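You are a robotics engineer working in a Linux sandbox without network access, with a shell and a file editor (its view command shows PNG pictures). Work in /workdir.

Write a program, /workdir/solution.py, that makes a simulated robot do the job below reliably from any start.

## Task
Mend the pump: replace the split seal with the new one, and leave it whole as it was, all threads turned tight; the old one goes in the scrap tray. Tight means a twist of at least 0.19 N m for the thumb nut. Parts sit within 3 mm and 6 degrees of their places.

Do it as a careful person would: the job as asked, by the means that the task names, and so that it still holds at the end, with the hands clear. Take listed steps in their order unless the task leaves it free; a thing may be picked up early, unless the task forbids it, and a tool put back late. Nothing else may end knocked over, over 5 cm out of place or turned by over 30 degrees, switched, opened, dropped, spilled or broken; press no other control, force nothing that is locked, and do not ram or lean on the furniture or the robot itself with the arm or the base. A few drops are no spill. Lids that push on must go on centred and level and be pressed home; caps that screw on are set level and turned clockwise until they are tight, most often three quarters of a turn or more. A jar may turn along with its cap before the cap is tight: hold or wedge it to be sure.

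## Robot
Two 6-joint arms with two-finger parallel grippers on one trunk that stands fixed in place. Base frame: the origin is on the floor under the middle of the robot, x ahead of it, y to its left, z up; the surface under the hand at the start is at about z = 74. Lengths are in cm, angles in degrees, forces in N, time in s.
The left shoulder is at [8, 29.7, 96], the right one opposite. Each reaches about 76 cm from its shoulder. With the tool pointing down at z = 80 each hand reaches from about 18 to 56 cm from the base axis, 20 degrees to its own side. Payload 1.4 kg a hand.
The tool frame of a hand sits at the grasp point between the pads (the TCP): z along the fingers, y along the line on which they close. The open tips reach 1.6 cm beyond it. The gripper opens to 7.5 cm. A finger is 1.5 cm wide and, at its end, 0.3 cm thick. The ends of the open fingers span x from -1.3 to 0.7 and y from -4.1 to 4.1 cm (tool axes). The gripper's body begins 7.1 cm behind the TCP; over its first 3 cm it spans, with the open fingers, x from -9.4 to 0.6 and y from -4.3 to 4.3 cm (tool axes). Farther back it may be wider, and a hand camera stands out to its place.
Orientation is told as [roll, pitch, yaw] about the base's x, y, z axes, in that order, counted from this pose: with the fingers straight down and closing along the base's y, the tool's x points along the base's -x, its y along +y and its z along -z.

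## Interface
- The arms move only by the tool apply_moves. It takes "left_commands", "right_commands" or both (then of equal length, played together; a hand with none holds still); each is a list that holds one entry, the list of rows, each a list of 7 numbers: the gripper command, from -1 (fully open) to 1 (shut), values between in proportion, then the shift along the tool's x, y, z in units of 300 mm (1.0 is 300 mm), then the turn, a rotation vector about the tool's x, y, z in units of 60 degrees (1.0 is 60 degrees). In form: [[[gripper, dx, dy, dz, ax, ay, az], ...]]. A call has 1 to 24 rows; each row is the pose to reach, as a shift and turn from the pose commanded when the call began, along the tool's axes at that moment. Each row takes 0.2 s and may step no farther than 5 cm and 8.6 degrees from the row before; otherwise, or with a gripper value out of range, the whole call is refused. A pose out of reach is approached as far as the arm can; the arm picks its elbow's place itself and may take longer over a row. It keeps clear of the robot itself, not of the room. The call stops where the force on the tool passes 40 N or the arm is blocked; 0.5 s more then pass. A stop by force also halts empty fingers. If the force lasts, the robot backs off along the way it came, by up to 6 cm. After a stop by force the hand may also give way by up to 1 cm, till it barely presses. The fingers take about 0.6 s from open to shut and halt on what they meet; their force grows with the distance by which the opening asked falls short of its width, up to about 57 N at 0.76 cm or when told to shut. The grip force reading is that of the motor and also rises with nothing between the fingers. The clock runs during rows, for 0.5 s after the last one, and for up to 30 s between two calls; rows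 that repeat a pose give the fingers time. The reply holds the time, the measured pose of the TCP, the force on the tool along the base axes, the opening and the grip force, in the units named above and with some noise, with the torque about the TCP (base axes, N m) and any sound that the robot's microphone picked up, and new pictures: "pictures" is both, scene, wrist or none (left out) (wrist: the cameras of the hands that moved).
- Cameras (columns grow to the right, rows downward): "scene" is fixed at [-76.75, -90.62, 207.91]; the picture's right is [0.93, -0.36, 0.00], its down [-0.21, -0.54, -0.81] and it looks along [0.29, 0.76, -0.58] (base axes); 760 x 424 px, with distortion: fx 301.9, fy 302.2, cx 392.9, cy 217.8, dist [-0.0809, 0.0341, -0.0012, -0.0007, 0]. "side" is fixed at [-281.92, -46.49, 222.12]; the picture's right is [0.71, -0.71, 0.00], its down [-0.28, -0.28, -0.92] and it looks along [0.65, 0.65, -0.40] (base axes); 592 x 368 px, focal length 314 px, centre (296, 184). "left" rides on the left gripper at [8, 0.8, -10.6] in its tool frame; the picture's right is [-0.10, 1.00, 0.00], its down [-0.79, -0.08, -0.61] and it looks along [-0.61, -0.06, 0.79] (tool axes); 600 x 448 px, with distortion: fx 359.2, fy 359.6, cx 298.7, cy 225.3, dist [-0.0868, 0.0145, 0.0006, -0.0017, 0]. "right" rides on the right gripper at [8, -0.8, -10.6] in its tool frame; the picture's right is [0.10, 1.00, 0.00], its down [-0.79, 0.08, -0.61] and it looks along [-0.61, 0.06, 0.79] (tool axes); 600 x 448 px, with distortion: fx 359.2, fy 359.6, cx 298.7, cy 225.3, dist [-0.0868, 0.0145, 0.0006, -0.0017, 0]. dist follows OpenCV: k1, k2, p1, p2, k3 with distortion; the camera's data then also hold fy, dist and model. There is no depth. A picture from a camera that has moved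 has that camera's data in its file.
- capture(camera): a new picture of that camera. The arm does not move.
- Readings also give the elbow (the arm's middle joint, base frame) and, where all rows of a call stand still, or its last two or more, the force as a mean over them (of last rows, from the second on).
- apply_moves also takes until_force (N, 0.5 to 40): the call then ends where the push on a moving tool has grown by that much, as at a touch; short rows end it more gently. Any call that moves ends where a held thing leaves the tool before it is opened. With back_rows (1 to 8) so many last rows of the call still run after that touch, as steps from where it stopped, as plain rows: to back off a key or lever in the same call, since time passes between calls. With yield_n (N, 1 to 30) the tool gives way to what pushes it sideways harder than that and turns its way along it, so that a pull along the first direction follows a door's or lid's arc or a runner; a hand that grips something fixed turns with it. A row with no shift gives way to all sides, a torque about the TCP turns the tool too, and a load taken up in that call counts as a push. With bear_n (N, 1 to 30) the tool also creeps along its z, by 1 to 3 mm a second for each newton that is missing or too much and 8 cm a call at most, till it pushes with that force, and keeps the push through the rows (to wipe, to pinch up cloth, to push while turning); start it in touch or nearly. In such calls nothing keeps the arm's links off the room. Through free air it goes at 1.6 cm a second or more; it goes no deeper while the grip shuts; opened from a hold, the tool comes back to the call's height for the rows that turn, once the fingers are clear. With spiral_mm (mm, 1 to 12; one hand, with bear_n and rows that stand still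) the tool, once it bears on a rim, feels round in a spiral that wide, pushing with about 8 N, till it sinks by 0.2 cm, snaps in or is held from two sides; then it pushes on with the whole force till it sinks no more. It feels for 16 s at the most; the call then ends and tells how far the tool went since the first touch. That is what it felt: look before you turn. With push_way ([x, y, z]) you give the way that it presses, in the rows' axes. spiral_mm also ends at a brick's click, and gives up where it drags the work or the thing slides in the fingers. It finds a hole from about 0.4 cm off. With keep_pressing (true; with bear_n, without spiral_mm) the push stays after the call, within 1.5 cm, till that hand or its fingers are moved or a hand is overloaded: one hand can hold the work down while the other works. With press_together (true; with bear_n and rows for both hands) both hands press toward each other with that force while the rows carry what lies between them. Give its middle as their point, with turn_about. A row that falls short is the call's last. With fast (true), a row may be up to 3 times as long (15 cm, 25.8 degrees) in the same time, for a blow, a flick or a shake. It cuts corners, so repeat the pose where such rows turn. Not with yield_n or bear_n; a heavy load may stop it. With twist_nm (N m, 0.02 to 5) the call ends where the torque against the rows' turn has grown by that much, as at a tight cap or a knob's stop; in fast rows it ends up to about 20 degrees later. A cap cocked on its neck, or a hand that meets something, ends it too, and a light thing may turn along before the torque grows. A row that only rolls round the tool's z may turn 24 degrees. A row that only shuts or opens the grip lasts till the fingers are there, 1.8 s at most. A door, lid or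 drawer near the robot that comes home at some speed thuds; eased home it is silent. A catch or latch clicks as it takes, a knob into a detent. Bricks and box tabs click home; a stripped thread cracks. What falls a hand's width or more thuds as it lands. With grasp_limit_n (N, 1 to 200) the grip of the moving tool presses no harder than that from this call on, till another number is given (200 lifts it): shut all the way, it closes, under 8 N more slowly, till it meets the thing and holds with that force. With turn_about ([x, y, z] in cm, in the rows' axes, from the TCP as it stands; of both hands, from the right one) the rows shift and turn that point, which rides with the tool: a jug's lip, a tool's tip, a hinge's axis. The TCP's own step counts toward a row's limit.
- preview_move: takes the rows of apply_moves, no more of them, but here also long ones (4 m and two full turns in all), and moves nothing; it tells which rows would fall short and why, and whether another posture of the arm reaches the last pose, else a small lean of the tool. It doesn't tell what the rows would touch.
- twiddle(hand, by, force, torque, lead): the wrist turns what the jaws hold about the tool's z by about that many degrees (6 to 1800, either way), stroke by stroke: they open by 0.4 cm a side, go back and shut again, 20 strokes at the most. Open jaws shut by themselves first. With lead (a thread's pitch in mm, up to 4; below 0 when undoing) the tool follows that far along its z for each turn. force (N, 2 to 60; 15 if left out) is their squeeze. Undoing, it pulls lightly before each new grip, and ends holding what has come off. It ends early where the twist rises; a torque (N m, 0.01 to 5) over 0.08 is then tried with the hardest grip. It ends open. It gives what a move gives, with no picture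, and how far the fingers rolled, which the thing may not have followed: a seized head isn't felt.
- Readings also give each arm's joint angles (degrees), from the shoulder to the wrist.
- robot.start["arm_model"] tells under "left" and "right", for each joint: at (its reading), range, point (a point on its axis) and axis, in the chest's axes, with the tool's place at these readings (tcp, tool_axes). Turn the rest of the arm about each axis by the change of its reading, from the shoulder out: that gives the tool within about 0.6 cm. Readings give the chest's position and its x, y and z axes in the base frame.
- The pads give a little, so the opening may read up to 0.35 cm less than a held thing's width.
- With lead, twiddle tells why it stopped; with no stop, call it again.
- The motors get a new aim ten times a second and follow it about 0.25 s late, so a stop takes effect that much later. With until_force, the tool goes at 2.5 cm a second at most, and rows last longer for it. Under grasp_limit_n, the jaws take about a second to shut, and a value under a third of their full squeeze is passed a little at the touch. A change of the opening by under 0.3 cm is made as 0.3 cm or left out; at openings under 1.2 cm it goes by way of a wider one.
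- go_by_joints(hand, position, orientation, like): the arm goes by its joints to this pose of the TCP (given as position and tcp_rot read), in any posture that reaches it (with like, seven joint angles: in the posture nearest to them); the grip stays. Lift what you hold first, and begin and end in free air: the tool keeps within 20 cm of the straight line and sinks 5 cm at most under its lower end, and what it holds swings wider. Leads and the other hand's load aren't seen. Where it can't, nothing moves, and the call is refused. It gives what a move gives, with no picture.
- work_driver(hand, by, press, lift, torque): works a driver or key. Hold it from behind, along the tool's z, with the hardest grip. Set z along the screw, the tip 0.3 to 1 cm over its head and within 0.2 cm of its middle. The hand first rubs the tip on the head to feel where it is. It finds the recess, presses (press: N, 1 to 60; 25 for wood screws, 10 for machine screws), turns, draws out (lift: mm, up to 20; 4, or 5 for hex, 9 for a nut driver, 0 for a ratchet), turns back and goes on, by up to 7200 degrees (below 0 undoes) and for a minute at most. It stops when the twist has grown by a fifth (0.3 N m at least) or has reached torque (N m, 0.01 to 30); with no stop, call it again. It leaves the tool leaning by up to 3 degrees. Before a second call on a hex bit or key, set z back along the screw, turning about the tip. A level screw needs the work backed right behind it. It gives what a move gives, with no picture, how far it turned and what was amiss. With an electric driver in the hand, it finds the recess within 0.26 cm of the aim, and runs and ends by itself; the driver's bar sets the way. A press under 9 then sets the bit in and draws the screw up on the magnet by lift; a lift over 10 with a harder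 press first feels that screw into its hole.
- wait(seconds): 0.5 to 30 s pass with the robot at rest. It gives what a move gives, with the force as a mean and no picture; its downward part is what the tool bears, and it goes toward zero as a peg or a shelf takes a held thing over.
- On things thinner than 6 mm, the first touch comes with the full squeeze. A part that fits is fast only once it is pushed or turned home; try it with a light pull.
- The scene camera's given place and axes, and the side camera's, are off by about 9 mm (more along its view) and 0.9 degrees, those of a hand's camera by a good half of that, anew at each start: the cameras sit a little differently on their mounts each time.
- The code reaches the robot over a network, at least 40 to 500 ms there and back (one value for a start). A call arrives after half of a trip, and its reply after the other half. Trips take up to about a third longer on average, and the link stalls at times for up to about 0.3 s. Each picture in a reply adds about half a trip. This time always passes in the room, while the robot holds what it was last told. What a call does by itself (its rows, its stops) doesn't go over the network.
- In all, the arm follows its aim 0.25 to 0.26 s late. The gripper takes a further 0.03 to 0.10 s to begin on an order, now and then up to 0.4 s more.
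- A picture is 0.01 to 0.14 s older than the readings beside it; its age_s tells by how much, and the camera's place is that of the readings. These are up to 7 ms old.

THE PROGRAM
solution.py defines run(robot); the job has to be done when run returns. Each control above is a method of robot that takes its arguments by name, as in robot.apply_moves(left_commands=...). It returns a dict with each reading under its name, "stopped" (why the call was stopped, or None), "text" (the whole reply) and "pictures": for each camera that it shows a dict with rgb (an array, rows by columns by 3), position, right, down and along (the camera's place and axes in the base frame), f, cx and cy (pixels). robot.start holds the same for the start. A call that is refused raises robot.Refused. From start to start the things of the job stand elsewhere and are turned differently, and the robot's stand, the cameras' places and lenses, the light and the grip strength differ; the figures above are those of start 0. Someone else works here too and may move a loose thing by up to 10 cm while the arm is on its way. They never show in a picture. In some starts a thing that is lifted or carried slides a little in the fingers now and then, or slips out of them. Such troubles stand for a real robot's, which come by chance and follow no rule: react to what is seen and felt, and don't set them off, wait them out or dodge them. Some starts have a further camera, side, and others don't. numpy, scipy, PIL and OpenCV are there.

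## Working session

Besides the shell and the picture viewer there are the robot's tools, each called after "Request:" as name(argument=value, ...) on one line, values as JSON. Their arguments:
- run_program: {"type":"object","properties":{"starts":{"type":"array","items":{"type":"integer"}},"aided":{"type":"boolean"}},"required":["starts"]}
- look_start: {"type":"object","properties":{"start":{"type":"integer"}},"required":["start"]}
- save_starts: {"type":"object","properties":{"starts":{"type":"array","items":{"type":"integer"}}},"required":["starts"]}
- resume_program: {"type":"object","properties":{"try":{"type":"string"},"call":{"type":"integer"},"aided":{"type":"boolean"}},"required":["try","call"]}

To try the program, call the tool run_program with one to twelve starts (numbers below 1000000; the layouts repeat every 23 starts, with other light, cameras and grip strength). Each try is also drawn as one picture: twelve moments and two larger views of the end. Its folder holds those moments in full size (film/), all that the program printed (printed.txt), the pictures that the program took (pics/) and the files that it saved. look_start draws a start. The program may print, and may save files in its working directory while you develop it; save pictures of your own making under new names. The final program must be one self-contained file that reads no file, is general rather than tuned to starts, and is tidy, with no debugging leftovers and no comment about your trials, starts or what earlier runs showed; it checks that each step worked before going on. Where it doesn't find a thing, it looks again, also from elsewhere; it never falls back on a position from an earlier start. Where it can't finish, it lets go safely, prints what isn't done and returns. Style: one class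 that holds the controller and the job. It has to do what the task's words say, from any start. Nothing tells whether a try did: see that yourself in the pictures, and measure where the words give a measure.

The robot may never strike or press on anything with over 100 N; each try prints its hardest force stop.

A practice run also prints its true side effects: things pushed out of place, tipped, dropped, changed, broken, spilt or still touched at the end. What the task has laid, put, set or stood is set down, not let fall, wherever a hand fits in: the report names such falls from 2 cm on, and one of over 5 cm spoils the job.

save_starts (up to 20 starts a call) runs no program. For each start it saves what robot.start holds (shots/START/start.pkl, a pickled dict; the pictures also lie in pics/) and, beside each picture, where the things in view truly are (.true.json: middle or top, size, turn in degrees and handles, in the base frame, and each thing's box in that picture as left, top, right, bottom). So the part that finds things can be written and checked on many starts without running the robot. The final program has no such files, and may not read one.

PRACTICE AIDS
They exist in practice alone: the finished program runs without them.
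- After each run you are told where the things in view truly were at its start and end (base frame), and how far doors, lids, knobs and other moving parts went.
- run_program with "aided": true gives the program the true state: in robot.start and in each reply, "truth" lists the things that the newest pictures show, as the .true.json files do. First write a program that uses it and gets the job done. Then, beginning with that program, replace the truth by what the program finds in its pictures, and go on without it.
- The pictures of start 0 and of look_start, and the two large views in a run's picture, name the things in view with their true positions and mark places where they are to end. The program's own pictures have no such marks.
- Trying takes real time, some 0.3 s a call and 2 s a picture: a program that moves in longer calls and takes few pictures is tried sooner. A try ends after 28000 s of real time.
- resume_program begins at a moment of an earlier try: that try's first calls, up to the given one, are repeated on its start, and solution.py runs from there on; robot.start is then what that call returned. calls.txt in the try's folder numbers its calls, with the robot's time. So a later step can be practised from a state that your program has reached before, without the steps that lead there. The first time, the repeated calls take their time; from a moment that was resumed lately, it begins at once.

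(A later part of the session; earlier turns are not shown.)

```bash
cd /workdir && tail -n +331 dev/p3_job.py; cat dev/p9_dev.py
```

```text
    def tighten(self, nut):
        """Turns a seated nut in small steps until the twist is reached; returns how far it turned."""
        centre, turned = carry(nut.seat, (0, 0, nut.pad)), 0
        low, high = self.reach_nut(nut)
        low, high = max(low, -100), min(high, 40)
        while turned < 720:
            self.stroke(centre, high, high - 4, 45, -3)
            yaw, twist = high - 4, 0.0
            while yaw > low and twist < TIGHT:
                yaw = max(low, yaw - np.clip((TIGHT + 0.06 - twist) / 0.028, 4, 10))
                self.follow([waypoint(self.aim(grasp_at(centre, yaw)), push=-3)] * 4, touching=True)
                self.jolts += 1
                twist = max(twist, self.readings[f'{self.arm.name}_wrist_torque'][2])
                self.note('twist', [yaw, heading(self.tool()), self.readings[f'{self.arm.name}_wrist_torque'][2]])
            turned += high - yaw
            self.follow([waypoint(self.arm.angles)] * 2 + [waypoint(self.arm.angles, 3.8)] * 2, touching=True)
            if twist >= TIGHT:
                self.rise(2.5)
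                return turned
            self.look(True)
        raise Setback(f'the {nut.name} does not get tight')

    # ------------------------------------------------------------ the yoke and the cylinder

    def take_yoke(self, yoke):
        self.reach_onto(carry(yoke.pose, (0, 0, yoke.pad)), -90, TILT, 5.2, (5, 2, 0))
        self.grip(yoke)
        self.move(self.upright((0, 0, STUD_TOP + 0.4), -90), pace=0.5, touching=True)
        for x, y in ((0, 0), (0.4, 0), (-0.4, 0), (0, 0.4), (0, -0.4)):
            self.move(self.upright((x, y, ROD_TOP + 1.7), -90), pace=1.2, touching=True)
            if self.look_at_held(True)[2, 3] > ROD_TOP + 0.5:
                return
        self.release('loose', 5.2)
        raise Setback('the yoke does not come off')

    def start_yoke(self, yoke):
        self.travel(self.upright((0, 0, ROD_TOP + 1.5), -90))
        self.look_at_held(True)
        self.move(self.upright((0, 0, ROD_TOP + 0.6), -90), pace=1)
        self.look_at_held(True)
        self.start_onto(np.array([0, 0, STUD_TOP]), -90, 0.4)
        self.lower_yoke(yoke)

    def lower_yoke(self, yoke):
        if yoke.place == 'loose':
            self.reach_onto(carry(yoke.pose, (0, 0, yoke.pad)), -90, TILT, 5.2, (4, 1.5, 0))
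            self.grip(yoke)
        for push, (x, y) in zip((1, 2, 3, 4, 5, 6), ((0, 0), (0, 0), (0.4, 0), (-0.4, 0), (0, 0.4), (0, -0.4))):
            self.move(self.upright((x, y, yoke.seat[2, 3]), -90), pace=0.4, touching=True, push=-push)
            if self.look_at_held(True)[2, 3] < yoke.seat[2, 3] + 0.25:
                break
        self.release('loose', 5.2)
        height = self.height_on_pump(yoke, yoke.pose[2, 3])
        self.rise(4)
        if height > yoke.seat[2, 3] + 0.35:
            raise Setback('the yoke does not go down')
        yoke.place, yoke.pose = 'pump', yoke.seat

    def take_barrel(self, part):
        """The piston's rod carries the cylinder, the spacer and the guide bush, so that they stay together."""
        self.reach_onto(carry(part.pose, (0, 0, part.pad)), 0, TILT, 3.4, (4, 1.8, 0))
        self.grip(part)
        self.arm.grip = self.with_stroke(STROKE)
        for force in (0, 2, 4):
            self.move(self.upright((0, 0, SPIGOT_TOP + 1.5), 0), pace=0.7, touching=True, push=force)
            if self.look_at_held(True)[2, 3] > SPIGOT_TOP + 0.7:
                return self.move(self.upright((-8, 0, SPIGOT_TOP + 1.5), 0), pace=2)
        raise Setback('the cylinder does not come off')

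    def start_barrel(self, part):
        for x in (-8, 0):
            (self.travel if x else self.move)(self.upright((x, 0, SPIGOT_TOP + 1.6), 0))
            self.look_at_held(True)
        self.start_onto(np.array([0, 0, SPIGOT_TOP]), 0, 0.5)
        self.lower_barrel(part)

    def lower_barrel(self, part):
        """Pushes the piston home by its rod, and then the cylinder by the guide bush."""
        if part.place == 'loose':
            self.reach_onto(carry(part.pose, (0, 0, part.pad)), 0, TILT, 3.4, (4, 1.8, 0))
            self.grip(part)
        self.arm.burden, self.arm.grip = 0.0, self.with_stroke(0)
        goal = self.upright(part.seat[:3, 3], 0)
        self.move(goal, pace=0.5, touching=True)
        for force in (3, 7, 12):
            self.press(goal, force)
            self.note('piston', self.held_pose()[:3, 3])
        self.release('loose', 3.0)
        if self.height_on_pump(part, part.seat[2, 3] + 0.3, 0.4) > part.seat[2, 3] + 0.15:
            on_bush = grasp_at(carry(part.seat, (0.3, 0, 8.2)), 0)
            self.move(on_bush, pace=0.5, touching=True)
            for force in (5, 12):
                self.press(on_bush, force)
        self.rise(4)
        if self.height_on_pump(part, part.seat[2, 3] + 0.2, 0.3) > part.seat[2, 3] + 0.35:
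            raise Setback('the cylinder does not go down')
        part.place, part.pose = 'pump', part.seat

    # ------------------------------------------------------------ the seals

    def seal_grasp(self, seal, height, roll=0.0):
        """The pose with the pads at a height beside a seal on the pump, rolled about its middle."""
        middle, x, y = carry(seal.pose, (0, 0, 0.5)), 0, 0
        if lean(seal.pose) > ASKEW:
            x, y = middle[0], np.clip(middle[1], -1.0, 1.1)
            roll = np.clip(10 - 5 * abs(x), 4, 8) * np.clip(3 * seal.pose[0, 2], -1, 1)
        grasp = grasp_at((x, y + SEAL_Y, height), -90, SEAL_TILT - 5.5 * y)
        return frame(middle, rot((0, roll, 0))) @ frame(-middle) @ grasp

    def rock_seal(self, seal, top):
        """Rocks the clamped seal up the spigot until the pads are above top; tells whether it has come free before.

        A straight pull would lift the pump. Once it is out of its seat, the seal gives in the jaws.
        """
        firm = self.arm.width - 0.12
        for count in range(24):
            start = self.pad()[2]
            rocked = waypoint(self.aim(self.seal_grasp(seal, start, 7 * (-1) ** count)), push=4 + count // 3)
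            stuck = self.follow([rocked] * 3, touching=True) and self.arm.width > firm
            self.jolts += 1
            seal.pose = raised(seal.pose, self.pad()[2] - start)
            self.note('rock', self.pad())
            if not stuck or self.pad()[2] > top:
                return not stuck
        return False

    def take_seal(self, seal):
        """The studs let the fingers reach only the top edge of a seated seal, so it is taken anew half way up."""
        if self.pad()[2] > 12 or norm(self.pad()[:2]) > 2.5:
            self.reach_onto((0, SEAL_Y, 4.3), -90, SEAL_TILT, 7.0, (12, 5))
        self.move(self.seal_grasp(seal, 7.5), pace=1, opening=7.0)
        for _ in range(5):
            height, askew = self.height_on_pump(seal, seal.pose[2, 3]), lean(seal.pose) > ASKEW
            seated, low = height < 3.9 and not askew, 4.3 if askew else max(4.3, height + 0.4)
            for z in (6.4 + 0.8 * askew, low)[int(self.pad()[2] < 7):]:
                self.move(self.seal_grasp(seal, z), pace=0.7, touching=z < 6)
                self.look(True)
            self.clamp(seal, 40, 4.3 if askew else 4.5, 0.6 + 0.5 * askew)
            seal.place, depth = 'loose', self.pad() - seal.pose[:3, 3]
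            if askew or self.rock_seal(seal, self.pad()[2] + 4.15 - height if seated else 7):
                self.rise(1.5, 0.4, touching=True)
                self.move(self.seal_grasp(seal, 10), pace=0.7)
                left = colour_share(self.look(), seal.colour, contour(2.0, SPIGOT_TOP - 0.3)[:, :3])
                self.note('left on pump', [left])
                if left < 0.15:
                    seal.pose = frame(self.pad() - depth, seal.pose[:3, :3])
                    self.hold(seal)
                    self.look_at_held(True)
                    return self.move(raised(self.tool(), STUD_TOP + 2.5 - self.pad()[2]), pace=2)
            else:
                self.follow([waypoint(self.aim(self.seal_grasp(seal, self.pad()[2])))] * 3, touching=True)
            self.set_jaws(7.0)
            self.move(self.seal_grasp(seal, min(self.pad()[2], 7.5)), pace=1, touching=True)
        raise Setback(f'the {seal.name} does not come off')

    def start_seal(self, seal):
        """Lays a seal into the spigot's chamfer; let go off the middle, it would tip across the spigot."""
        self.travel(self.upright((0, 0, STUD_TOP + 1.5), -90))
        for height, pace in ((9, 2), (SPIGOT_TOP + 0.9, 1)):
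            self.look_at_held(True)
            self.check_hold()
            self.move(self.upright((0, 0, height), -90), pace=pace)
        self.line_up(np.array([0, 0, SPIGOT_TOP]))
        caught = SPIGOT_TOP - 0.13
        for depth in (-0.2, 0.05, 0.3, 0.55):
            self.lower_to(SPIGOT_TOP - depth)
            foot = self.look_at_held(True)[:3, 3]
            for _ in range(3):
                if norm(foot[:2]) > 0.12 and foot[2] > caught:
                    self.follow([waypoint(self.by_wrist(-0.7 * foot[:2]))] * 2, touching=True)
                    foot = self.look_at_held(True)[:3, 3]
            if foot[2] < caught:
                break
        self.release('loose', 6.2)
        self.height_on_pump(seal, seal.pose[2, 3])

    def press_point(self, seal):
        """Where the fingertips bear on a seal, toward its higher end, and the opening that sets them on its face."""
        top, (slope_x, slope_y, level) = carry(seal.pose, (0, 0, 1)), seal.pose[:3, 2]
        y = np.clip(top[1] - 0.2 - 5 * slope_y, -1.1, 0.8)
        half = np.sqrt(max(2.2 ** 2 - (y - top[1]) ** 2, 1) * (1 - slope_x ** 2))
        height = top[2] + (abs(slope_x) * half - slope_y * (y - top[1])) / level
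        beside_spigot = height < SPIGOT_TOP + 0.6
        return np.array([0 if beside_spigot else top[0], y, height]), max(2 * half - 0.3, 3.8 * beside_spigot)

    def press_seal(self, seal):
        """Presses a seal home with the fingertips, on both sides of the spigot; one that is stuck is taken off."""
        if self.pad()[2] > 12 or norm(self.pad()[:2]) > 2.5:
            self.reach_onto((0, SEAL_Y, SPIGOT_TOP + 3.5), -90, SEAL_TILT, 4.1, (9, 2.5))
        drift, home = np.zeros(3), False
        for force in (2, 4, 7, 10, 13, 17, 22, 26, 26, 28):
            if norm(carry(seal.pose, (0, 0, 0.5))[:2]) > 0.6 or lean(seal.pose) > ASKEW:
                break
            point, opening = self.press_point(seal)
            goal = frame(point - drift, attitude(-90, TILT - 5 * point[1])) @ frame(-TIP)
            self.move(raised(goal, 0.9), pace=0.7, touching=True)
            self.set_jaws(opening)
            self.look(True)
            self.move(goal, pace=0.5, touching=True)
            drift += 0.7 * (carry(self.tool(), TIP) - point) * (1, 1, 0)
            self.note('tips', carry(self.tool(), TIP))
            self.follow([waypoint(self.aim(goal), push=-force * share) for share in (0.4, 0.7, 1, 1)], touching=True)
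            self.note('tips', carry(self.tool(), TIP))
            self.jolts += 1
            self.move(raised(goal, 0.9), pace=0.5, touching=True)
            home = self.height_on_pump(seal, seal.pose[2, 3]) < seal.seat[2, 3] + 0.2
            if home and force > 20:
                break
        if not home and seal.pose[2, 3] > 3.7:
            return self.take_seal(seal)
        self.move(self.seal_grasp(seal, 8), self.seal_grasp(seal, STUD_TOP + 2.5))
        if not home:
            raise Setback('the new seal does not go home')
        seal.place, seal.pose = 'pump', seal.seat

    # ------------------------------------------------------------ the whole job

    def advance(self, part, place):
        """Takes the next step that brings a part nearer to a place."""
        take, start, finish = (self.take_seal, self.start_seal, self.press_seal) if part.shape is SEAL else \
            (self.unscrew, self.start_nut, self.run_down) if part.shape is NUT else \
            (self.take_yoke, self.start_yoke, self.lower_yoke) if part is self.yoke else \
            (self.take_barrel, self.start_barrel, self.lower_barrel)
        arm = self.arms['right' if place == 'tray' else 'left']
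        self.note(f'>> {part.name}: {part.place} -> {place}', [])
        if part.place is None:
            self.find(part)
        elif part.place == 'board':
            self.fetch(part, arm)
        elif part.place != 'hand':
            self.use(self.arms['left'])
            (finish if place == 'pump' else take)(part)
        elif place == 'tray' and self.arm is arm:
            self.scrap()
        elif place == 'pump' and self.arm is arm and self.sits_well():
            start(part)
        else:
            self.set_aside()

    def bring(self, part, place):
        for _ in range(10):
            if part.place == place:
                return
            self.advance(part, place)
        raise Setback(f'the {part.name} does not get to the {place}')

    def tighten_both(self):
        """Tightens the nuts in turn until neither gives more than the play of the hand."""
        self.use(self.arms['left'])
        for count in range(5):
            if max([self.tighten(nut) for nut in self.nuts]) < 50 and count:
                return
        raise Setback('the nuts do not stay tight')

    def back_off(self):
        """Frees the hand, lifts it and makes sure where the pump and the held part are."""
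        arm = self.arm
        if not arm.held:
            self.set_jaws(min(OPEN, arm.width + 1.2))
        if arm.held is self.barrel and norm(self.held_pose()[:2, 3]) < 5:
            arm.grip = self.with_stroke(STROKE)
            self.move(*(self.upright((x, 0, SPIGOT_TOP + 1.6), 0) for x in (0, -8)), pace=1, touching=True)
        elif arm.held is not self.barrel:
            self.rise(np.clip(ROD_TOP + 2.5 - self.pad()[2], 1, 20 if norm(self.pad()[:2]) < 8 else 3), touching=True)
        if not self.register(self.snapshot(), 5):
            self.find_pump()
        if arm.held:
            self.look_at_held()

    def attempt(self, step, *arguments):
        """Makes a step, and again after a setback."""
        for count in range(ATTEMPTS):
            try:
                if count:
                    self.back_off()
                return step(*arguments)
            except Setback as setback:
                print(f'Setback: {setback}.')
                if count == ATTEMPTS - 1:
                    raise

    def plan(self):
        """The job's steps: what each achieves, and the method that makes it with its arguments."""
        return [('find the pump', self.use, self.arms['left']),
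                *((f'find the {part.name}', self.bring, part, 'board') for part in (self.new_seal, self.tray)),
                *((f'take off the {part.name}', self.bring, part, 'board')
                  for part in (*self.nuts, self.yoke, self.barrel, self.old_seal)),
                *((f'fit the {part.name}', self.bring, part, 'pump')
                  for part in (self.new_seal, self.barrel, self.yoke, *self.nuts[::-1])),
                ('tighten the nuts', self.tighten_both),
                ('put the old seal in the scrap tray', self.bring, self.old_seal, 'tray')]

    def mend(self):
        steps = self.plan()
        try:
            while steps:
                self.attempt(*steps[0][1:])
                steps.pop(0)
            print('The pump is mended, and the old seal lies in the scrap tray.')
        except Setback:
            print('Not done: ' + '; '.join(step[0] for step in steps) + '.')
            with suppress(Setback):
                self.back_off()
                if self.arm.held:
                    self.set_aside()
        with suppress(Setback):
            self.park()


def run(robot):
    PumpMender(robot).mend()


# ======================= development only =======================
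import pickle, os, sys, base64, zlib, time, traceback
np.set_printoptions(precision=2, suppress=True, linewidth=200)
_fit_edges = fit_edges
FITS = []; LOG = []
def fit_edges(view, edges_from, place, prior, *a):
    f = _fit_edges(view, edges_from, place, prior, *a)
    pose = place(f.step); E = unmasked(view, pose, edges_from(inv(pose)[:3, 3])) if f.count else []
    if len(E):
        uv, n = project_edges(view, pose, E); f.uv = uv; f.q = match_edges(view, uv, n, 1.)[2]
    FITS.append((view, f))
    return f
def describe(T):
    r = Rotation.from_matrix(T[:3, :3] @ np.diag([-1., 1, -1])).as_euler('xyz', degrees=True)
    return '%s yaw %.1f tilt %.1f roll %.1f' % (T[:3, 3], r[2], -r[1], r[0])
class Proxy:
    def __init__(s, robot): s.r = robot; s.n = 0; s.start = robot.start; s.Refused = robot.Refused; s.truth = robot.start.get('truth')
    def __getattr__(s, k):
        f = getattr(s.r, k)
        def g(*a, **kw):
            s.n += 1; r = f(*a, **kw); s.truth = r.get('truth', s.truth)
            LOG.append((k, kw, {x: v for x, v in r.items() if x not in ('pictures', 'truth', 'text')}))
            if r.get('stopped'): print('   [call %d stopped: %s]' % (s.n, r['stopped']))
            extra = [l for l in r.get('text', '').split('\n') if not l.startswith(('left_', 'right_', 'time_s', 'chest', 'taken', 'left joints allow', 'right joints allow', 'stops so far', 'stopped in'))]
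            if extra: print('   [call %d] %s' % (s.n, ' | '.join(extra)))
            return r
        return g
class Dev(PumpMender):
    VERBOSE = False; PARTS = False; done = 0
    def __init__(self, robot):
        robot = Proxy(robot); self.k = 0; self.views = []; self.reg = ''
        if not globals().get('STATE'):
            super().__init__(robot)
        else:
            self.__dict__.update(pickle.loads(zlib.decompress(base64.b64decode(STATE))))
            self.robot = robot; robot.n = self.calls
            self.old_seal.shape = self.new_seal.shape = SEAL; self.yoke.shape, self.tray.shape = YOKE, TRAY
            for nut in self.nuts: nut.shape = NUT
            self.barrel.shape = BARREL
            for arm in self.arms.values(): arm.motors = getattr(arm, 'motors', arm.chain)
            if 'left_position' in robot.start: self.readings = robot.start
    def plan(self):
        self.steps = super().plan()[self.done:getattr(self, 'until', None)]
        return self.steps
    def attempt(self, *a):
        self.fails = 0
        r = super().attempt(*a); self.done += 1
        return r
    def advance(self, part, place):
        self.checkpoint(); self.true(); return super().advance(part, place)
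    def tighten(self, nut):
        self.checkpoint(); r = super().tighten(nut); print('   turned', r); self.true(); return r
    def back_off(self):
        self.fails += 1; self.total = getattr(self, 'total', 0) + 1
        if self.fails > 5 or self.total > 12: raise RuntimeError('dev limit')
        self.true(); return super().back_off()
    def checkpoint(self):
        self.calls = self.robot.n
        d = {k: v for k, v in self.__dict__.items() if k not in ('robot', 'views', 'steps', 'until')}
        d['readings'] = {k: v for k, v in d['readings'].items() if k not in ('pictures', 'truth')}
        open('state_%d.txt' % self.calls, 'w').write(base64.b64encode(zlib.compress(pickle.dumps(d))).decode())
    def snapshot(self):
        self.flush(); v = super().snapshot(); self.k += 1; v.k = self.k; self.views.append(v); self.reg = ''
        v.meta = dict(read=self.arm.read, angles=self.arm.angles, width=self.arm.width, call=self.robot.n, arm=self.arm.name, travel=self.arm.travel, mount=self.arm.mount, truth=self.robot.truth, bench=self.bench)
        return v
    def flush(self, log=False):
        for v in self.views:
            fits = [f for w, f in FITS if w.rgb is v.rgb]
            if len(fits) > 3: fits = [f for f in fits if getattr(f, 'show', 0)] + sorted([f for f in fits if not getattr(f, 'show', 0)], key=lambda f: -f.quality * min(f.count, 60))[:1]
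            d = {k: x for k, x in vars(v).items() if k not in ('du', 'dv', 'free', 'rgb')}
            d['png'] = cv2.imencode('.png', v.rgb)[1]; d['fits'] = [(f.uv, f.q, f.quality) for f in fits if hasattr(f, 'uv')]
            pickle.dump(d, open('v%03d.pkl' % v.k, 'wb'))
        self.views = []; FITS.clear(); sys.stdout.flush()
        if log: pickle.dump(({x: v for x, v in self.robot.start.items() if x != 'pictures'}, LOG), open('log.pkl', 'wb'))
    def register(self, view, doubt=2, least=150, guess=None):
        view.meta.update(tool0=self.tool(), cov0=self.error(self.arm, self.arm.angles)[1], bench=self.bench, pump=BLOCK + self.shapes('pump'), others=self.shapes('loose', 'board') + self.held_shape())
        ok = super().register(view, doubt, least, guess); f = FITS[-1][1]; f.show = 1
        view.meta['reg'] = (ok, f.quality, f.count, f.step)
        self.reg = '%s%.2f/%d' % ('r' if ok else 'X', f.quality, f.count)
        if self.VERBOSE or (not ok and f.count >= 150) or norm(f.step[:3]) > .5: print('  v%d reg %s q %.2f n %d step %s' % (view.k, ok, f.quality, f.count, f.step))
        return ok
    def say(self, tag):
        R, h = self.readings, self.arm.name
        print(tag, describe(self.tool()), 'w', R[h + '_gripper_width'], R[h + '_gripper_force'], 'F', R[h + '_contact_force'], 'T', R[h + '_wrist_torque'], 'sl', self.arm.command - self.arm.angles, 't', R['time_s'])
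    def true(self, *names):
        if self.robot.truth: print('     truth', '; '.join('%s %s%s%s' % (t['name'].replace('pump ', '').replace('thumb ', '').replace('valve ', '').replace(' seal', '')[:5], ','.join('%g' % x for x in np.subtract(t['centre'], self.origin()).round(1) + 0), ' y%d' % t.get('yaw', 0) if t['name'][-4:] in ('yoke', 'lock') else '', ' t%d' % t['tilt'] if t.get('tilt') else '') for t in self.robot.truth if any(n in t['name'] for n in names or ('seal', 'nut', 'yoke', 'cyl', 'piston', 'block')) and 'centre' in t))
    def origin(self):
        for t in self.robot.truth or []:
            if t['name'] == 'valve block': self.org = np.array([*t['centre'][:2], 74.8])
        return getattr(self, 'org', np.zeros(3))
    def note(self, tag, values):
        if tag.startswith('>>'): print(tag, 'call', self.robot.n, 't', self.readings['time_s'], self.arm.name)
        else: print('   ', tag, ' '.join('%g' % x for x in np.round(values, 2) + 0), 'Fz', self.readings[self.arm.name + '_contact_force'][2], 'w', self.arm.width, 'v%d' % self.k, self.reg)
```

```bash
cd /workdir && cp dev/p1_geom.py dev/p1_v9.py && cp dev/p2_ctl.py dev/p2_v9.py && cp dev/p3_job.py dev/p3_v9.py && dev/mk.sh dev/full.py && wc -l solution.py
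```

```text
1802 solution.py
```

Request:
run_program(starts=[24,26,27,28,29,32,33,35,37,38], aided=true)

```text
start 24: the program ran to its end; ended at 1263 s after 864 calls; force stops 0; side effects: none; picture: runs/052_start24/film.png
truly, at the start (base frame, cm): new seal middle [44.6, -1.6, 75.3], turned 174.0 degrees; pump cylinder middle [39.0, 11.0, 82.2], turned -90.0 degrees; pump piston middle [39.0, 11.0, 85.0], turned -90.0 degrees; stroke spacer middle [39.0, 11.0, 82.2], turned -90.0 degrees; guide bush middle [39.0, 11.0, 86.0], turned -90.0 degrees; pump yoke middle [39.0, 11.0, 86.9], turned -90.0 degrees; thumb nut middle [39.0, 15.5, 88.2], turned -90.0 degrees; thumb nut middle [39.0, 6.5, 88.2], turned -90.0 degrees; split seal middle [39.0, 11.0, 78.5], turned -90.0 degrees; scrap tray top [48.0, -15.5, 75.2], turned -90.0 degrees; valve block middle [39.0, 11.0, 81.8], turned -90.0 degrees; service board middle [39.0, 11.0, 74.4], turned -90.0 degrees; scrap tray middle [48.0, -15.5, 76.2], turned -90.0 degrees; orange cloth middle [34.4, -37.3, 76.5], its own corners [[43.0, -34.8, 74.5], [41.2, -41.8, 74.5], [37.8, -41.5, 75.0], [28.3, -29.0, 74.5]], 26% lying open; cloth tray middle [36.0, -37.5, 75.2], turned -90.0 degrees; pump leaflet middle [65.0, 10.0, 87.3], turned -90.0 degrees
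truly, at the end (base frame, cm): new seal middle [38.9, 11.0, 78.5], turned 106.0 degrees; pump cylinder middle [39.0, 11.1, 82.2], turned -89.0 degrees; pump piston middle [39.0, 11.1, 85.0], turned -88.0 degrees; stroke spacer middle [39.0, 11.1, 82.2], turned -89.0 degrees; guide bush middle [39.0, 11.1, 86.0], turned -79.0 degrees; pump yoke middle [39.0, 11.0, 86.9], turned -91.0 degrees; thumb nut middle [39.1, 15.5, 88.2], turned 156.0 degrees; thumb nut middle [39.0, 6.5, 88.2], turned -151.0 degrees; split seal middle [48.1, -15.6, 75.7], turned -9.0 degrees; scrap tray top [48.3, -15.5, 75.2], turned -90.0 degrees; orange cloth middle [34.4, -37.3, 76.5], its own corners [[43.0, -34.8, 74.5], [41.2, -41.8, 74.5], [37.8, -41.5, 75.0], [28.3, -29.0, 74.5]], 26% lying open; cloth tray middle [36.0, -37.5, 75.2], turned -90.0 degrees; valve block middle [39.0, 11.0, 81.8], turned -90.0 degrees; service board middle [39.0, 11.0, 74.4], turned -90.0 degrees; scrap tray middle [48.3, -15.5, 76.2], turned -90.0 degrees
truly, parts that move: pink mailer front wall turns from 90 (shut) to 0 (open) degrees: 0 at the start, 0 to 0 on the way, 0 at the end; pink mailer right front ear turns from 90 (shut) to 0 (open) degrees: -0 at the start, -0 to -0 on the way, -0 at the end
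Setback: the yoke was not gripped. | Setback: the yoke does not go on. | Setback: the yoke does not go on. | Setback: the yoke does not go on. | Setback: the yoke does not go on. | Setback: the right nut slipped out of the fingers. | The pump is mended, and the old seal lies in the scrap tray.

start 26: the program ran to its end; ended at 865 s after 486 calls; force stops 0; side effects: none; picture: runs/052_start26/film.png
truly, at the start (base frame, cm): new seal middle [52.9, -3.1, 75.3], turned -5.0 degrees; pump cylinder middle [44.0, 1.0, 82.2], turned -90.0 degrees; pump piston middle [44.0, 1.0, 85.0], turned -90.0 degrees; stroke spacer middle [44.0, 1.0, 82.2], turned -90.0 degrees; guide bush middle [44.0, 1.0, 86.0], turned -90.0 degrees; pump yoke middle [44.0, 1.0, 86.9], turned -90.0 degrees; thumb nut middle [44.0, 5.5, 88.2], turned -90.0 degrees; thumb nut middle [44.0, -3.5, 88.2], turned -90.0 degrees; split seal middle [44.0, 1.0, 78.5], turned -90.0 degrees; scrap tray top [53.0, -25.5, 75.2], turned -90.0 degrees; valve block middle [44.0, 1.0, 81.8], turned -90.0 degrees; service board middle [44.0, 1.0, 74.4], turned -90.0 degrees; scrap tray middle [53.0, -25.5, 76.2], turned -90.0 degrees; orange cloth middle [39.4, -47.4, 76.5], its own corners [[48.0, -44.8, 74.5], [46.2, -51.8, 74.5], [42.8, -51.5, 75.0], [33.3, -39.0, 74.5]], 26% lying open; cloth tray middle [41.0, -47.5, 75.2], turned -90.0 degrees
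truly, at the end (base frame, cm): new seal middle [43.8, 1.1, 78.5], turned -76.0 degrees; pump cylinder middle [43.9, 1.0, 82.2], turned -90.0 degrees; pump piston middle [43.9, 1.0, 85.0], turned -90.0 degrees; stroke spacer middle [43.9, 1.0, 82.2], turned -90.0 degrees; guide bush middle [43.9, 1.0, 86.0], turned -91.0 degrees; pump yoke middle [43.9, 1.0, 86.9], turned -91.0 degrees; thumb nut middle [43.9, 5.5, 88.2], turned -92.0 degrees; thumb nut middle [43.9, -3.5, 88.2], turned -93.0 degrees; split seal middle [53.7, -25.9, 75.7], turned -6.0 degrees; scrap tray top [53.1, -25.9, 75.2], turned -90.0 degrees; orange cloth middle [39.4, -47.4, 76.5], its own corners [[48.0, -44.8, 74.5], [46.2, -51.8, 74.5], [42.8, -51.5, 75.0], [33.3, -39.0, 74.5]], 26% lying open; cloth tray middle [41.0, -47.5, 75.2], turned -90.0 degrees; scrap tray middle [53.1, -25.9, 76.2], turned -90.0 degrees
truly, parts that move: pink mailer front wall turns from 90 (shut) to 0 (open) degrees: 0 at the start, 0 to 0 on the way, 0 at the end; pink mailer right front ear turns from 90 (shut) to 0 (open) degrees: -0 at the start, -0 to -0 on the way, -0 at the end
The pump is mended, and the old seal lies in the scrap tray.

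start 27: the program ran to its end; ended at 880 s after 509 calls; force stops 0; side effects: none; picture: runs/052_start27/film.png
truly, at the start (base frame, cm): new seal middle [55.3, 11.9, 75.3], turned -96.0 degrees; pump cylinder middle [44.0, 16.0, 82.2], turned -90.0 degrees; pump piston middle [44.0, 16.0, 85.0], turned -90.0 degrees; stroke spacer middle [44.0, 16.0, 82.2], turned -90.0 degrees; guide bush middle [44.0, 16.0, 86.0], turned -90.0 degrees; pump yoke middle [44.0, 16.0, 86.9], turned -90.0 degrees; thumb nut middle [44.0, 20.5, 88.2], turned -90.0 degrees; thumb nut middle [44.0, 11.5, 88.2], turned -90.0 degrees; split seal middle [44.0, 16.0, 78.5], turned -90.0 degrees; scrap tray top [53.0, -10.5, 75.2], turned -90.0 degrees; orange cloth middle [39.4, -32.3, 76.5], its own corners [[48.0, -29.8, 74.5], [46.2, -36.8, 74.5], [42.8, -36.5, 75.0], [33.3, -24.0, 74.5]], 26% lying open; cloth tray middle [41.0, -32.5, 75.2], turned -90.0 degrees; scrap tray middle [53.0, -10.5, 76.2], turned -90.0 degrees; valve block middle [44.0, 16.0, 81.8], turned -90.0 degrees; service board middle [44.0, 16.0, 74.4], turned -90.0 degrees; pump leaflet middle [70.3, 22.1, 87.3], turned -89.0 degrees
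truly, at the end (base frame, cm): new seal middle [43.9, 16.1, 78.5], turned 133.0 degrees; pump cylinder middle [43.9, 16.0, 82.2], turned -91.0 degrees; pump piston middle [43.9, 16.0, 85.0], turned -91.0 degrees; stroke spacer middle [43.9, 16.0, 82.2], turned -91.0 degrees; guide bush middle [43.9, 16.0, 86.0], turned -91.0 degrees; pump yoke middle [43.9, 16.0, 86.9], turned -90.0 degrees; thumb nut middle [44.0, 20.5, 88.2], turned 153.0 degrees; thumb nut middle [44.0, 11.5, 88.2], turned -86.0 degrees; split seal middle [53.8, -10.3, 75.7], turned 12.0 degrees; scrap tray top [53.5, -10.3, 75.2], turned -89.0 degrees; orange cloth middle [39.4, -32.3, 76.5], its own corners [[48.0, -29.8, 74.5], [46.2, -36.8, 74.5], [42.8, -36.5, 75.0], [33.3, -24.0, 74.5]], 26% lying open; cloth tray middle [41.0, -32.5, 75.2], turned -90.0 degrees; valve block middle [44.0, 16.0, 81.8], turned -90.0 degrees; service board middle [44.0, 16.0, 74.4], turned -90.0 degrees; scrap tray middle [53.5, -10.3, 76.2], turned -89.0 degrees
The pump is mended, and the old seal lies in the scrap tray.

start 28: the program ran to its end; ended at 831 s after 509 calls; force stops 0; side effects: none; picture: runs/052_start28/film.png
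truly, at the start (base frame, cm): new seal middle [48.2, -4.4, 75.3], turned -69.0 degrees; pump cylinder middle [49.0, 11.0, 82.2], turned -90.0 degrees; pump piston middle [49.0, 11.0, 85.0], turned -90.0 degrees; stroke spacer middle [49.0, 11.0, 82.2], turned -90.0 degrees; guide bush middle [49.0, 11.0, 86.0], turned -90.0 degrees; pump yoke middle [49.0, 11.0, 86.9], turned -90.0 degrees; thumb nut middle [49.0, 15.5, 88.2], turned -90.0 degrees; thumb nut middle [49.0, 6.5, 88.2], turned -90.0 degrees; split seal middle [49.0, 11.0, 78.5], turned -90.0 degrees; scrap tray top [58.0, -15.5, 75.2], turned -90.0 degrees; valve block middle [49.0, 11.0, 81.8], turned -90.0 degrees; service board middle [49.0, 11.0, 74.4], turned -90.0 degrees; orange cloth middle [44.4, -37.3, 76.5], its own corners [[53.0, -34.8, 74.5], [51.2, -41.8, 74.5], [47.8, -41.5, 75.0], [38.3, -29.0, 74.5]], 26% lying open; scrap tray middle [58.0, -15.5, 76.2], turned -90.0 degrees; cloth tray middle [46.0, -37.5, 75.2], turned -90.0 degrees
truly, at the end (base frame, cm): new seal middle [48.9, 11.0, 78.5], turned -121.0 degrees; pump cylinder middle [48.9, 11.0, 82.2], turned -90.0 degrees; pump piston middle [48.9, 11.1, 85.0], turned -90.0 degrees; stroke spacer middle [48.8, 11.1, 82.2], turned -90.0 degrees; guide bush middle [48.9, 11.0, 86.0], turned -90.0 degrees; pump yoke middle [48.9, 11.0, 86.9], turned -90.0 degrees; thumb nut middle [49.0, 15.5, 88.2], turned 150.0 degrees; thumb nut middle [49.0, 6.5, 88.2], turned -137.0 degrees; split seal middle [58.7, -15.4, 75.7], turned -84.0 degrees; scrap tray top [58.2, -15.5, 75.2], turned -90.0 degrees; orange cloth middle [44.4, -37.3, 76.5], its own corners [[53.0, -34.8, 74.5], [51.2, -41.8, 74.5], [47.8, -41.5, 75.0], [38.3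, -29.0, 74.5]], 26% lying open; cloth tray middle [46.0, -37.5, 75.2], turned -90.0 degrees; valve block middle [49.0, 11.0, 81.8], turned -90.0 degrees; service board middle [49.0, 11.0, 74.4], turned -90.0 degrees; scrap tray middle [58.2, -15.5, 76.2], turned -90.0 degrees
truly, parts that move: pink mailer front wall turns from 90 (shut) to 0 (open) degrees: 0 at the start, 0 to 0 on the way, 0 at the end
The pump is mended, and the old seal lies in the scrap tray.

start 29: the program ran to its end; ended at 824 s after 478 calls; force stops 0; side effects: none; picture: runs/052_start29/film.png
truly, at the start (base frame, cm): new seal middle [45.5, -0.9, 75.3], turned -94.0 degrees; pump cylinder middle [44.0, 16.0, 82.2], turned -90.0 degrees; pump piston middle [44.0, 16.0, 85.0], turned -90.0 degrees; stroke spacer middle [44.0, 16.0, 82.2], turned -90.0 degrees; guide bush middle [44.0, 16.0, 86.0], turned -90.0 degrees; pump yoke middle [44.0, 16.0, 86.9], turned -90.0 degrees; thumb nut middle [44.0, 20.5, 88.2], turned -90.0 degrees; thumb nut middle [44.0, 11.5, 88.2], turned -90.0 degrees; split seal middle [44.0, 16.0, 78.5], turned -90.0 degrees; scrap tray top [53.0, -10.5, 75.2], turned -90.0 degrees; orange cloth middle [39.4, -32.3, 76.5], its own corners [[48.0, -29.8, 74.5], [46.2, -36.8, 74.5], [42.8, -36.5, 75.0], [33.3, -24.0, 74.5]], 26% lying open; cloth tray middle [41.0, -32.5, 75.2], turned -90.0 degrees; scrap tray middle [53.0, -10.5, 76.2], turned -90.0 degrees; valve block middle [44.0, 16.0, 81.8], turned -90.0 degrees; service board middle [44.0, 16.0, 74.4], turned -90.0 degrees
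truly, at the end (base frame, cm): new seal middle [43.9, 16.0, 78.5], turned -148.0 degrees; pump cylinder middle [43.9, 16.0, 82.2], turned -90.0 degrees; pump piston middle [43.9, 16.0, 85.0], turned -90.0 degrees; stroke spacer middle [43.8, 16.0, 82.2], turned -90.0 degrees; guide bush middle [43.9, 16.0, 86.0], turned -89.0 degrees; pump yoke middle [43.9, 16.0, 86.9], turned -91.0 degrees; thumb nut middle [44.0, 20.5, 88.2], turned -162.0 degrees; thumb nut middle [43.9, 11.5, 88.2], turned 143.0 degrees; split seal middle [53.4, -10.1, 75.7], turned -33.0 degrees; scrap tray top [53.1, -10.2, 75.2], turned -90.0 degrees; orange cloth middle [39.4, -32.3, 76.5], its own corners [[48.0, -29.8, 74.5], [46.2, -36.8, 74.5], [42.8, -36.5, 75.0], [33.3, -24.0, 74.5]], 26% lying open; cloth tray middle [41.0, -32.5, 75.2], turned -90.0 degrees; valve block middle [43.9, 16.0, 81.8], turned -91.0 degrees; service board middle [44.0, 16.0, 74.4], turned -90.0 degrees; scrap tray middle [53.1, -10.2, 76.2], turned -90.0 degrees
The pump is mended, and the old seal lies in the scrap tray.

start 32: the program ran to its end; ended at 380 s after 208 calls; force stops 0; side effects: none; picture: runs/052_start32/film.png
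truly, at the start (base frame, cm): new seal middle [49.7, -13.9, 75.3], turned 113.0 degrees; pump cylinder middle [44.0, 1.0, 82.2], turned -90.0 degrees; pump piston middle [44.0, 1.0, 85.0], turned -90.0 degrees; stroke spacer middle [44.0, 1.0, 82.2], turned -90.0 degrees; guide bush middle [44.0, 1.0, 86.0], turned -90.0 degrees; pump yoke middle [44.0, 1.0, 86.9], turned -90.0 degrees; thumb nut middle [44.0, 5.5, 88.2], turned -90.0 degrees; thumb nut middle [44.0, -3.5, 88.2], turned -90.0 degrees; split seal middle [44.0, 1.0, 78.5], turned -90.0 degrees; scrap tray top [53.0, -25.5, 75.2], turned -90.0 degrees; valve block middle [44.0, 1.0, 81.8], turned -90.0 degrees; service board middle [44.0, 1.0, 74.4], turned -90.0 degrees; scrap tray middle [53.0, -25.5, 76.2], turned -90.0 degrees; orange cloth middle [39.4, -47.4, 76.5], its own corners [[48.0, -44.8, 74.5], [46.2, -51.8, 74.5], [42.8, -51.5, 75.0], [33.3, -39.0, 74.5]], 26% lying open; cloth tray middle [41.0, -47.5, 75.2], turned -90.0 degrees
truly, at the end (base frame, cm): new seal middle [49.7, -13.9, 75.3], turned 113.0 degrees; pump cylinder middle [44.0, 1.0, 82.2], turned -90.0 degrees; pump piston middle [44.0, 1.0, 85.0], turned -90.0 degrees; stroke spacer middle [44.0, 1.0, 82.2], turned -90.0 degrees; guide bush middle [44.0, 1.0, 86.0], turned -90.0 degrees; pump yoke middle [44.0, 1.0, 86.9], turned -90.0 degrees; thumb nut middle [44.0, -3.5, 88.2], turned -90.0 degrees; split seal middle [44.0, 1.0, 78.5], turned -90.0 degrees; scrap tray top [53.0, -25.5, 75.2], turned -90.0 degrees; valve block middle [44.0, 1.0, 81.8], turned -90.0 degrees; service board middle [44.0, 1.0, 74.4], turned -90.0 degrees; orange cloth middle [39.4, -47.4, 76.5], its own corners [[48.0, -44.8, 74.5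], [46.2, -51.8, 74.5], [42.8, -51.5, 75.0], [33.3, -39.0, 74.5]], 26% lying open; cloth tray middle [41.0, -47.5, 75.2], turned -90.0 degrees; pump leaflet middle [70.0, 0.0, 87.3], turned -90.0 degrees; scrap tray middle [53.0, -25.5, 76.2], turned -90.0 degrees
truly, parts that move: pink mailer lid turns from 90 (shut) to 0 (open) degrees: -0 at the start, -0 to -0 on the way, -0 at the end
Traceback (most recent call last):
  File "solution.py", line 1797, in run
    d.mend()
    ~~~~~~^^
  File "solution.py", line 1683, in mend
    self.attempt(*steps[0][1:])
    ~~~~~~~~~~~~^^^^^^^^^^^^^^^
  File "solution.py", line 1746, in attempt
    r = super().attempt(*a); self.done += 1
  File "solution.py", line 1661, in attempt
    self.back_off()
    ~~~~~~~~~~~~~^^
  File "solution.py", line 1754, in back_off
    if self.fails > 5 or self.total > 12: raise RuntimeError('dev limit')
                                          ^^^^^^^^^^^^^^^^^^^^^^^^^^^^^^^
RuntimeError: dev limit

Setback: the left nut slipped out of the fingers. | Setback: the left nut was not found. | Setback: the left nut was not found. | Setback: the left nut was not found. | Setback: the left nut was not found. | Setback: the left nut was not found.

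start 33: the program ran to its end; ended at 1011 s after 546 calls; force stops 0; side effects: none; picture: runs/052_start33/film.png
truly, at the start (base frame, cm): new seal middle [58.9, 8.7, 75.3], turned 143.0 degrees; pump cylinder middle [49.0, 21.0, 82.2], turned -90.0 degrees; pump piston middle [49.0, 21.0, 85.0], turned -90.0 degrees; stroke spacer middle [49.0, 21.0, 82.2], turned -90.0 degrees; guide bush middle [49.0, 21.0, 86.0], turned -90.0 degrees; pump yoke middle [49.0, 21.0, 86.9], turned -90.0 degrees; thumb nut middle [49.0, 25.5, 88.2], turned -90.0 degrees; thumb nut middle [49.0, 16.5, 88.2], turned -90.0 degrees; split seal middle [49.0, 21.0, 78.5], turned -90.0 degrees; scrap tray top [58.0, -5.5, 75.2], turned -90.0 degrees; orange cloth middle [44.4, -27.3, 76.5], its own corners [[53.0, -24.8, 74.5], [51.2, -31.8, 74.5], [47.8, -31.5, 75.0], [38.3, -19.0, 74.5]], 26% lying open; cloth tray middle [46.0, -27.5, 75.2], turned -90.0 degrees; valve block middle [49.0, 21.0, 81.8], turned -90.0 degrees; scrap tray middle [58.0, -5.5, 76.2], turned -90.0 degrees; service board middle [49.0, 21.0, 74.4], turned -90.0 degrees
truly, at the end (base frame, cm): new seal middle [48.8, 21.1, 78.5], turned 86.0 degrees; pump cylinder middle [48.8, 21.1, 82.2], turned -91.0 degrees; pump piston middle [48.8, 21.1, 85.0], turned -91.0 degrees; stroke spacer middle [48.8, 21.1, 82.2], turned -91.0 degrees; guide bush middle [48.7, 21.1, 86.0], turned -91.0 degrees; pump yoke middle [48.8, 21.1, 86.9], turned -90.0 degrees; thumb nut middle [48.9, 25.6, 88.2], turned 19.0 degrees; thumb nut middle [48.8, 16.6, 88.2], turned 143.0 degrees; split seal middle [58.8, -5.2, 75.7], turned -53.0 degrees; scrap tray top [58.6, -5.5, 75.2], turned -90.0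 degrees; orange cloth middle [44.4, -27.3, 76.5], its own corners [[53.0, -24.8, 74.5], [51.2, -31.8, 74.5], [47.8, -31.5, 75.0], [38.3, -19.0, 74.5]], 26% lying open; cloth tray middle [46.0, -27.5, 75.2], turned -90.0 degrees; valve block middle [48.8, 21.1, 81.8], turned -90.0 degrees; service board middle [49.0, 21.0, 74.4], turned -90.0 degrees
truly, parts that move: pink mailer front wall turns from 90 (shut) to 0 (open) degrees: 0 at the start, 0 to 0 on the way, 0 at the end
The pump is mended, and the old seal lies in the scrap tray.

start 35: the program ran to its end; ended at 787 s after 485 calls; force stops 0; side effects: none; picture: runs/052_start35/film.png
truly, at the start (base frame, cm): new seal middle [51.4, 5.3, 75.3], turned 146.0 degrees; pump cylinder middle [49.0, 21.0, 82.2], turned -90.0 degrees; pump piston middle [49.0, 21.0, 85.0], turned -90.0 degrees; stroke spacer middle [49.0, 21.0, 82.2], turned -90.0 degrees; guide bush middle [49.0, 21.0, 86.0], turned -90.0 degrees; pump yoke middle [49.0, 21.0, 86.9], turned -90.0 degrees; thumb nut middle [49.0, 25.5, 88.2], turned -90.0 degrees; thumb nut middle [49.0, 16.5, 88.2], turned -90.0 degrees; split seal middle [49.0, 21.0, 78.5], turned -90.0 degrees; scrap tray top [58.0, -5.5, 75.2], turned -90.0 degrees; orange cloth middle [44.4, -27.3, 76.5], its own corners [[53.0, -24.8, 74.5], [51.2, -31.8, 74.5], [47.8, -31.5, 75.0], [38.3, -19.0, 74.5]], 26% lying open; cloth tray middle [46.0, -27.5, 75.2], turned -90.0 degrees; valve block middle [49.0, 21.0, 81.8], turned -90.0 degrees; scrap tray middle [58.0, -5.5, 76.2], turned -90.0 degrees; service board middle [49.0, 21.0, 74.4], turned -90.0 degrees
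truly, at the end (base frame, cm): new seal middle [49.0, 21.0, 78.5], turned 82.0 degrees; pump cylinder middle [49.0, 21.0, 82.2], turned -91.0 degrees; pump piston middle [49.0, 21.0, 85.0], turned -91.0 degrees; stroke spacer middle [49.0, 21.0, 82.2], turned -91.0 degrees; guide bush middle [49.1, 21.0, 86.0], turned -91.0 degrees; pump yoke middle [49.1, 21.0, 86.9], turned -90.0 degrees; thumb nut middle [49.0, 25.5, 88.2], turned -145.0 degrees; thumb nut middle [49.1, 16.5, 88.2], turned 132.0 degrees; split seal middle [59.0, -5.2, 75.7], turned -55.0 degrees; scrap tray top [58.4, -5.4, 75.2], turned -90.0 degrees; orange cloth middle [44.4, -27.3, 76.5], its own corners [[53.0, -24.8, 74.5], [51.2, -31.8, 74.5], [47.8, -31.5, 75.0], [38.3, -19.0, 74.5]], 26% lying open; cloth tray middle [46.0, -27.5, 75.2], turned -90.0 degrees; valve block middle [49.1, 21.0, 81.8], turned -89.0 degrees; service board middle [49.0, 21.0, 74.4], turned -90.0 degrees
truly, parts that move: pink mailer front wall turns from 90 (shut) to 0 (open) degrees: 0 at the start, 0 to 0 on the way, 0 at the end
The pump is mended, and the old seal lies in the scrap tray.

start 37: the program ran to its end; ended at 902 s after 510 calls; force stops 0; side effects: none; picture: runs/052_start37/film.png
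truly, at the start (base frame, cm): new seal middle [54.2, 19.4, 75.3], turned -24.0 degrees; pump cylinder middle [44.0, 21.0, 82.2], turned -90.0 degrees; pump piston middle [44.0, 21.0, 85.0], turned -90.0 degrees; stroke spacer middle [44.0, 21.0, 82.2], turned -90.0 degrees; guide bush middle [44.0, 21.0, 86.0], turned -90.0 degrees; pump yoke middle [44.0, 21.0, 86.9], turned -90.0 degrees; thumb nut middle [44.0, 25.5, 88.2], turned -90.0 degrees; thumb nut middle [44.0, 16.5, 88.2], turned -90.0 degrees; split seal middle [44.0, 21.0, 78.5], turned -90.0 degrees; scrap tray top [53.0, -5.5, 75.2], turned -90.0 degrees; orange cloth middle [39.4, -27.3, 76.5], its own corners [[48.0, -24.8, 74.5], [46.2, -31.8, 74.5], [42.8, -31.5, 75.0], [33.3, -19.0, 74.5]], 26% lying open; cloth tray middle [41.0, -27.5, 75.2], turned -90.0 degrees; valve block middle [44.0, 21.0, 81.8], turned -90.0 degrees; scrap tray middle [53.0, -5.5, 76.2], turned -90.0 degrees; service board middle [44.0, 21.0, 74.4], turned -90.0 degrees; mailer leaflet middle [55.8, -26.1, 53.3], turned 0.0 degrees
truly, at the end (base frame, cm): new seal middle [44.0, 21.1, 78.5], turned -163.0 degrees; pump cylinder middle [44.0, 21.0, 82.2], turned -91.0 degrees; pump piston middle [44.0, 21.1, 85.0], turned -91.0 degrees; stroke spacer middle [44.0, 21.0, 82.2], turned -91.0 degrees; guide bush middle [44.0, 21.0, 86.0], turned -91.0 degrees; pump yoke middle [44.0, 21.0, 86.9], turned -90.0 degrees; thumb nut middle [44.1, 25.5, 88.2], turned -145.0 degrees; thumb nut middle [44.0, 16.5, 88.2], turned -135.0 degrees; split seal middle [53.8, -5.2, 75.7], turned -74.0 degrees; scrap tray top [53.2, -5.4, 75.2], turned -90.0 degrees; orange cloth middle [39.4, -27.3, 76.5], its own corners [[48.0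, -24.8, 74.5], [46.2, -31.8, 74.5], [42.8, -31.5, 75.0], [33.3, -19.0, 74.5]], 26% lying open; cloth tray middle [41.0, -27.5, 75.2], turned -90.0 degrees; valve block middle [44.0, 21.0, 81.8], turned -90.0 degrees; service board middle [44.0, 21.0, 74.4], turned -90.0 degrees
The pump is mended, and the old seal lies in the scrap tray.

start 38: the program ran to its end; ended at 839 s after 516 calls; force stops 0; side effects: none; picture: runs/052_start38/film.png
truly, at the start (base frame, cm): new seal middle [39.0, -10.1, 75.3], turned -165.0 degrees; pump cylinder middle [39.0, 6.0, 82.2], turned -90.0 degrees; pump piston middle [39.0, 6.0, 85.0], turned -90.0 degrees; stroke spacer middle [39.0, 6.0, 82.2], turned -90.0 degrees; guide bush middle [39.0, 6.0, 86.0], turned -90.0 degrees; pump yoke middle [39.0, 6.0, 86.9], turned -90.0 degrees; thumb nut middle [39.0, 10.5, 88.2], turned -90.0 degrees; thumb nut middle [39.0, 1.5, 88.2], turned -90.0 degrees; split seal middle [39.0, 6.0, 78.5], turned -90.0 degrees; scrap tray top [48.0, -20.5, 75.2], turned -90.0 degrees; valve block middle [39.0, 6.0, 81.8], turned -90.0 degrees; service board middle [39.0, 6.0, 74.4], turned -90.0 degrees; scrap tray middle [48.0, -20.5, 76.2], turned -90.0 degrees; orange cloth middle [34.4, -42.3, 76.5], its own corners [[43.0, -39.8, 74.5], [41.2, -46.8, 74.5], [37.8, -46.5, 75.0], [28.3, -34.0, 74.5]], 26% lying open; pump leaflet middle [65.7, 4.1, 87.3], turned -90.0 degrees; cloth tray middle [36.0, -42.5, 75.2], turned -90.0 degrees
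truly, at the end (base frame, cm): new seal middle [38.9, 6.1, 78.5], turned 155.0 degrees; pump cylinder middle [38.9, 6.1, 82.2], turned -90.0 degrees; pump piston middle [38.9, 6.1, 85.0], turned -90.0 degrees; stroke spacer middle [39.0, 6.1, 82.2], turned -90.0 degrees; guide bush middle [38.9, 6.1, 86.0], turned -90.0 degrees; pump yoke middle [38.9, 6.1, 86.9], turned -91.0 degrees; thumb nut middle [39.0, 10.6, 88.2], turned -149.0 degrees; thumb nut middle [38.9, 1.6, 88.2], turned 7.0 degrees; split seal middle [48.3, -20.6, 75.7], turned 7.0 degrees; scrap tray top [48.2, -20.5, 75.2], turned -90.0 degrees; orange cloth middle [34.4, -42.3, 76.5], its own corners [[43.0, -39.8, 74.5], [41.2, -46.8, 74.5], [37.8, -46.5, 75.0], [28.3, -34.0, 74.5]], 26% lying open; cloth tray middle [36.0, -42.5, 75.2], turned -90.0 degrees; scrap tray middle [48.2, -20.5, 76.2], turned -90.0 degrees; valve block middle [39.0, 6.1, 81.8], turned -91.0 degrees; service board middle [39.0, 6.0, 74.4], turned -90.0 degrees
Setback: the new seal was not gripped. | The pump is mended, and the old seal lies in the scrap tray.
```

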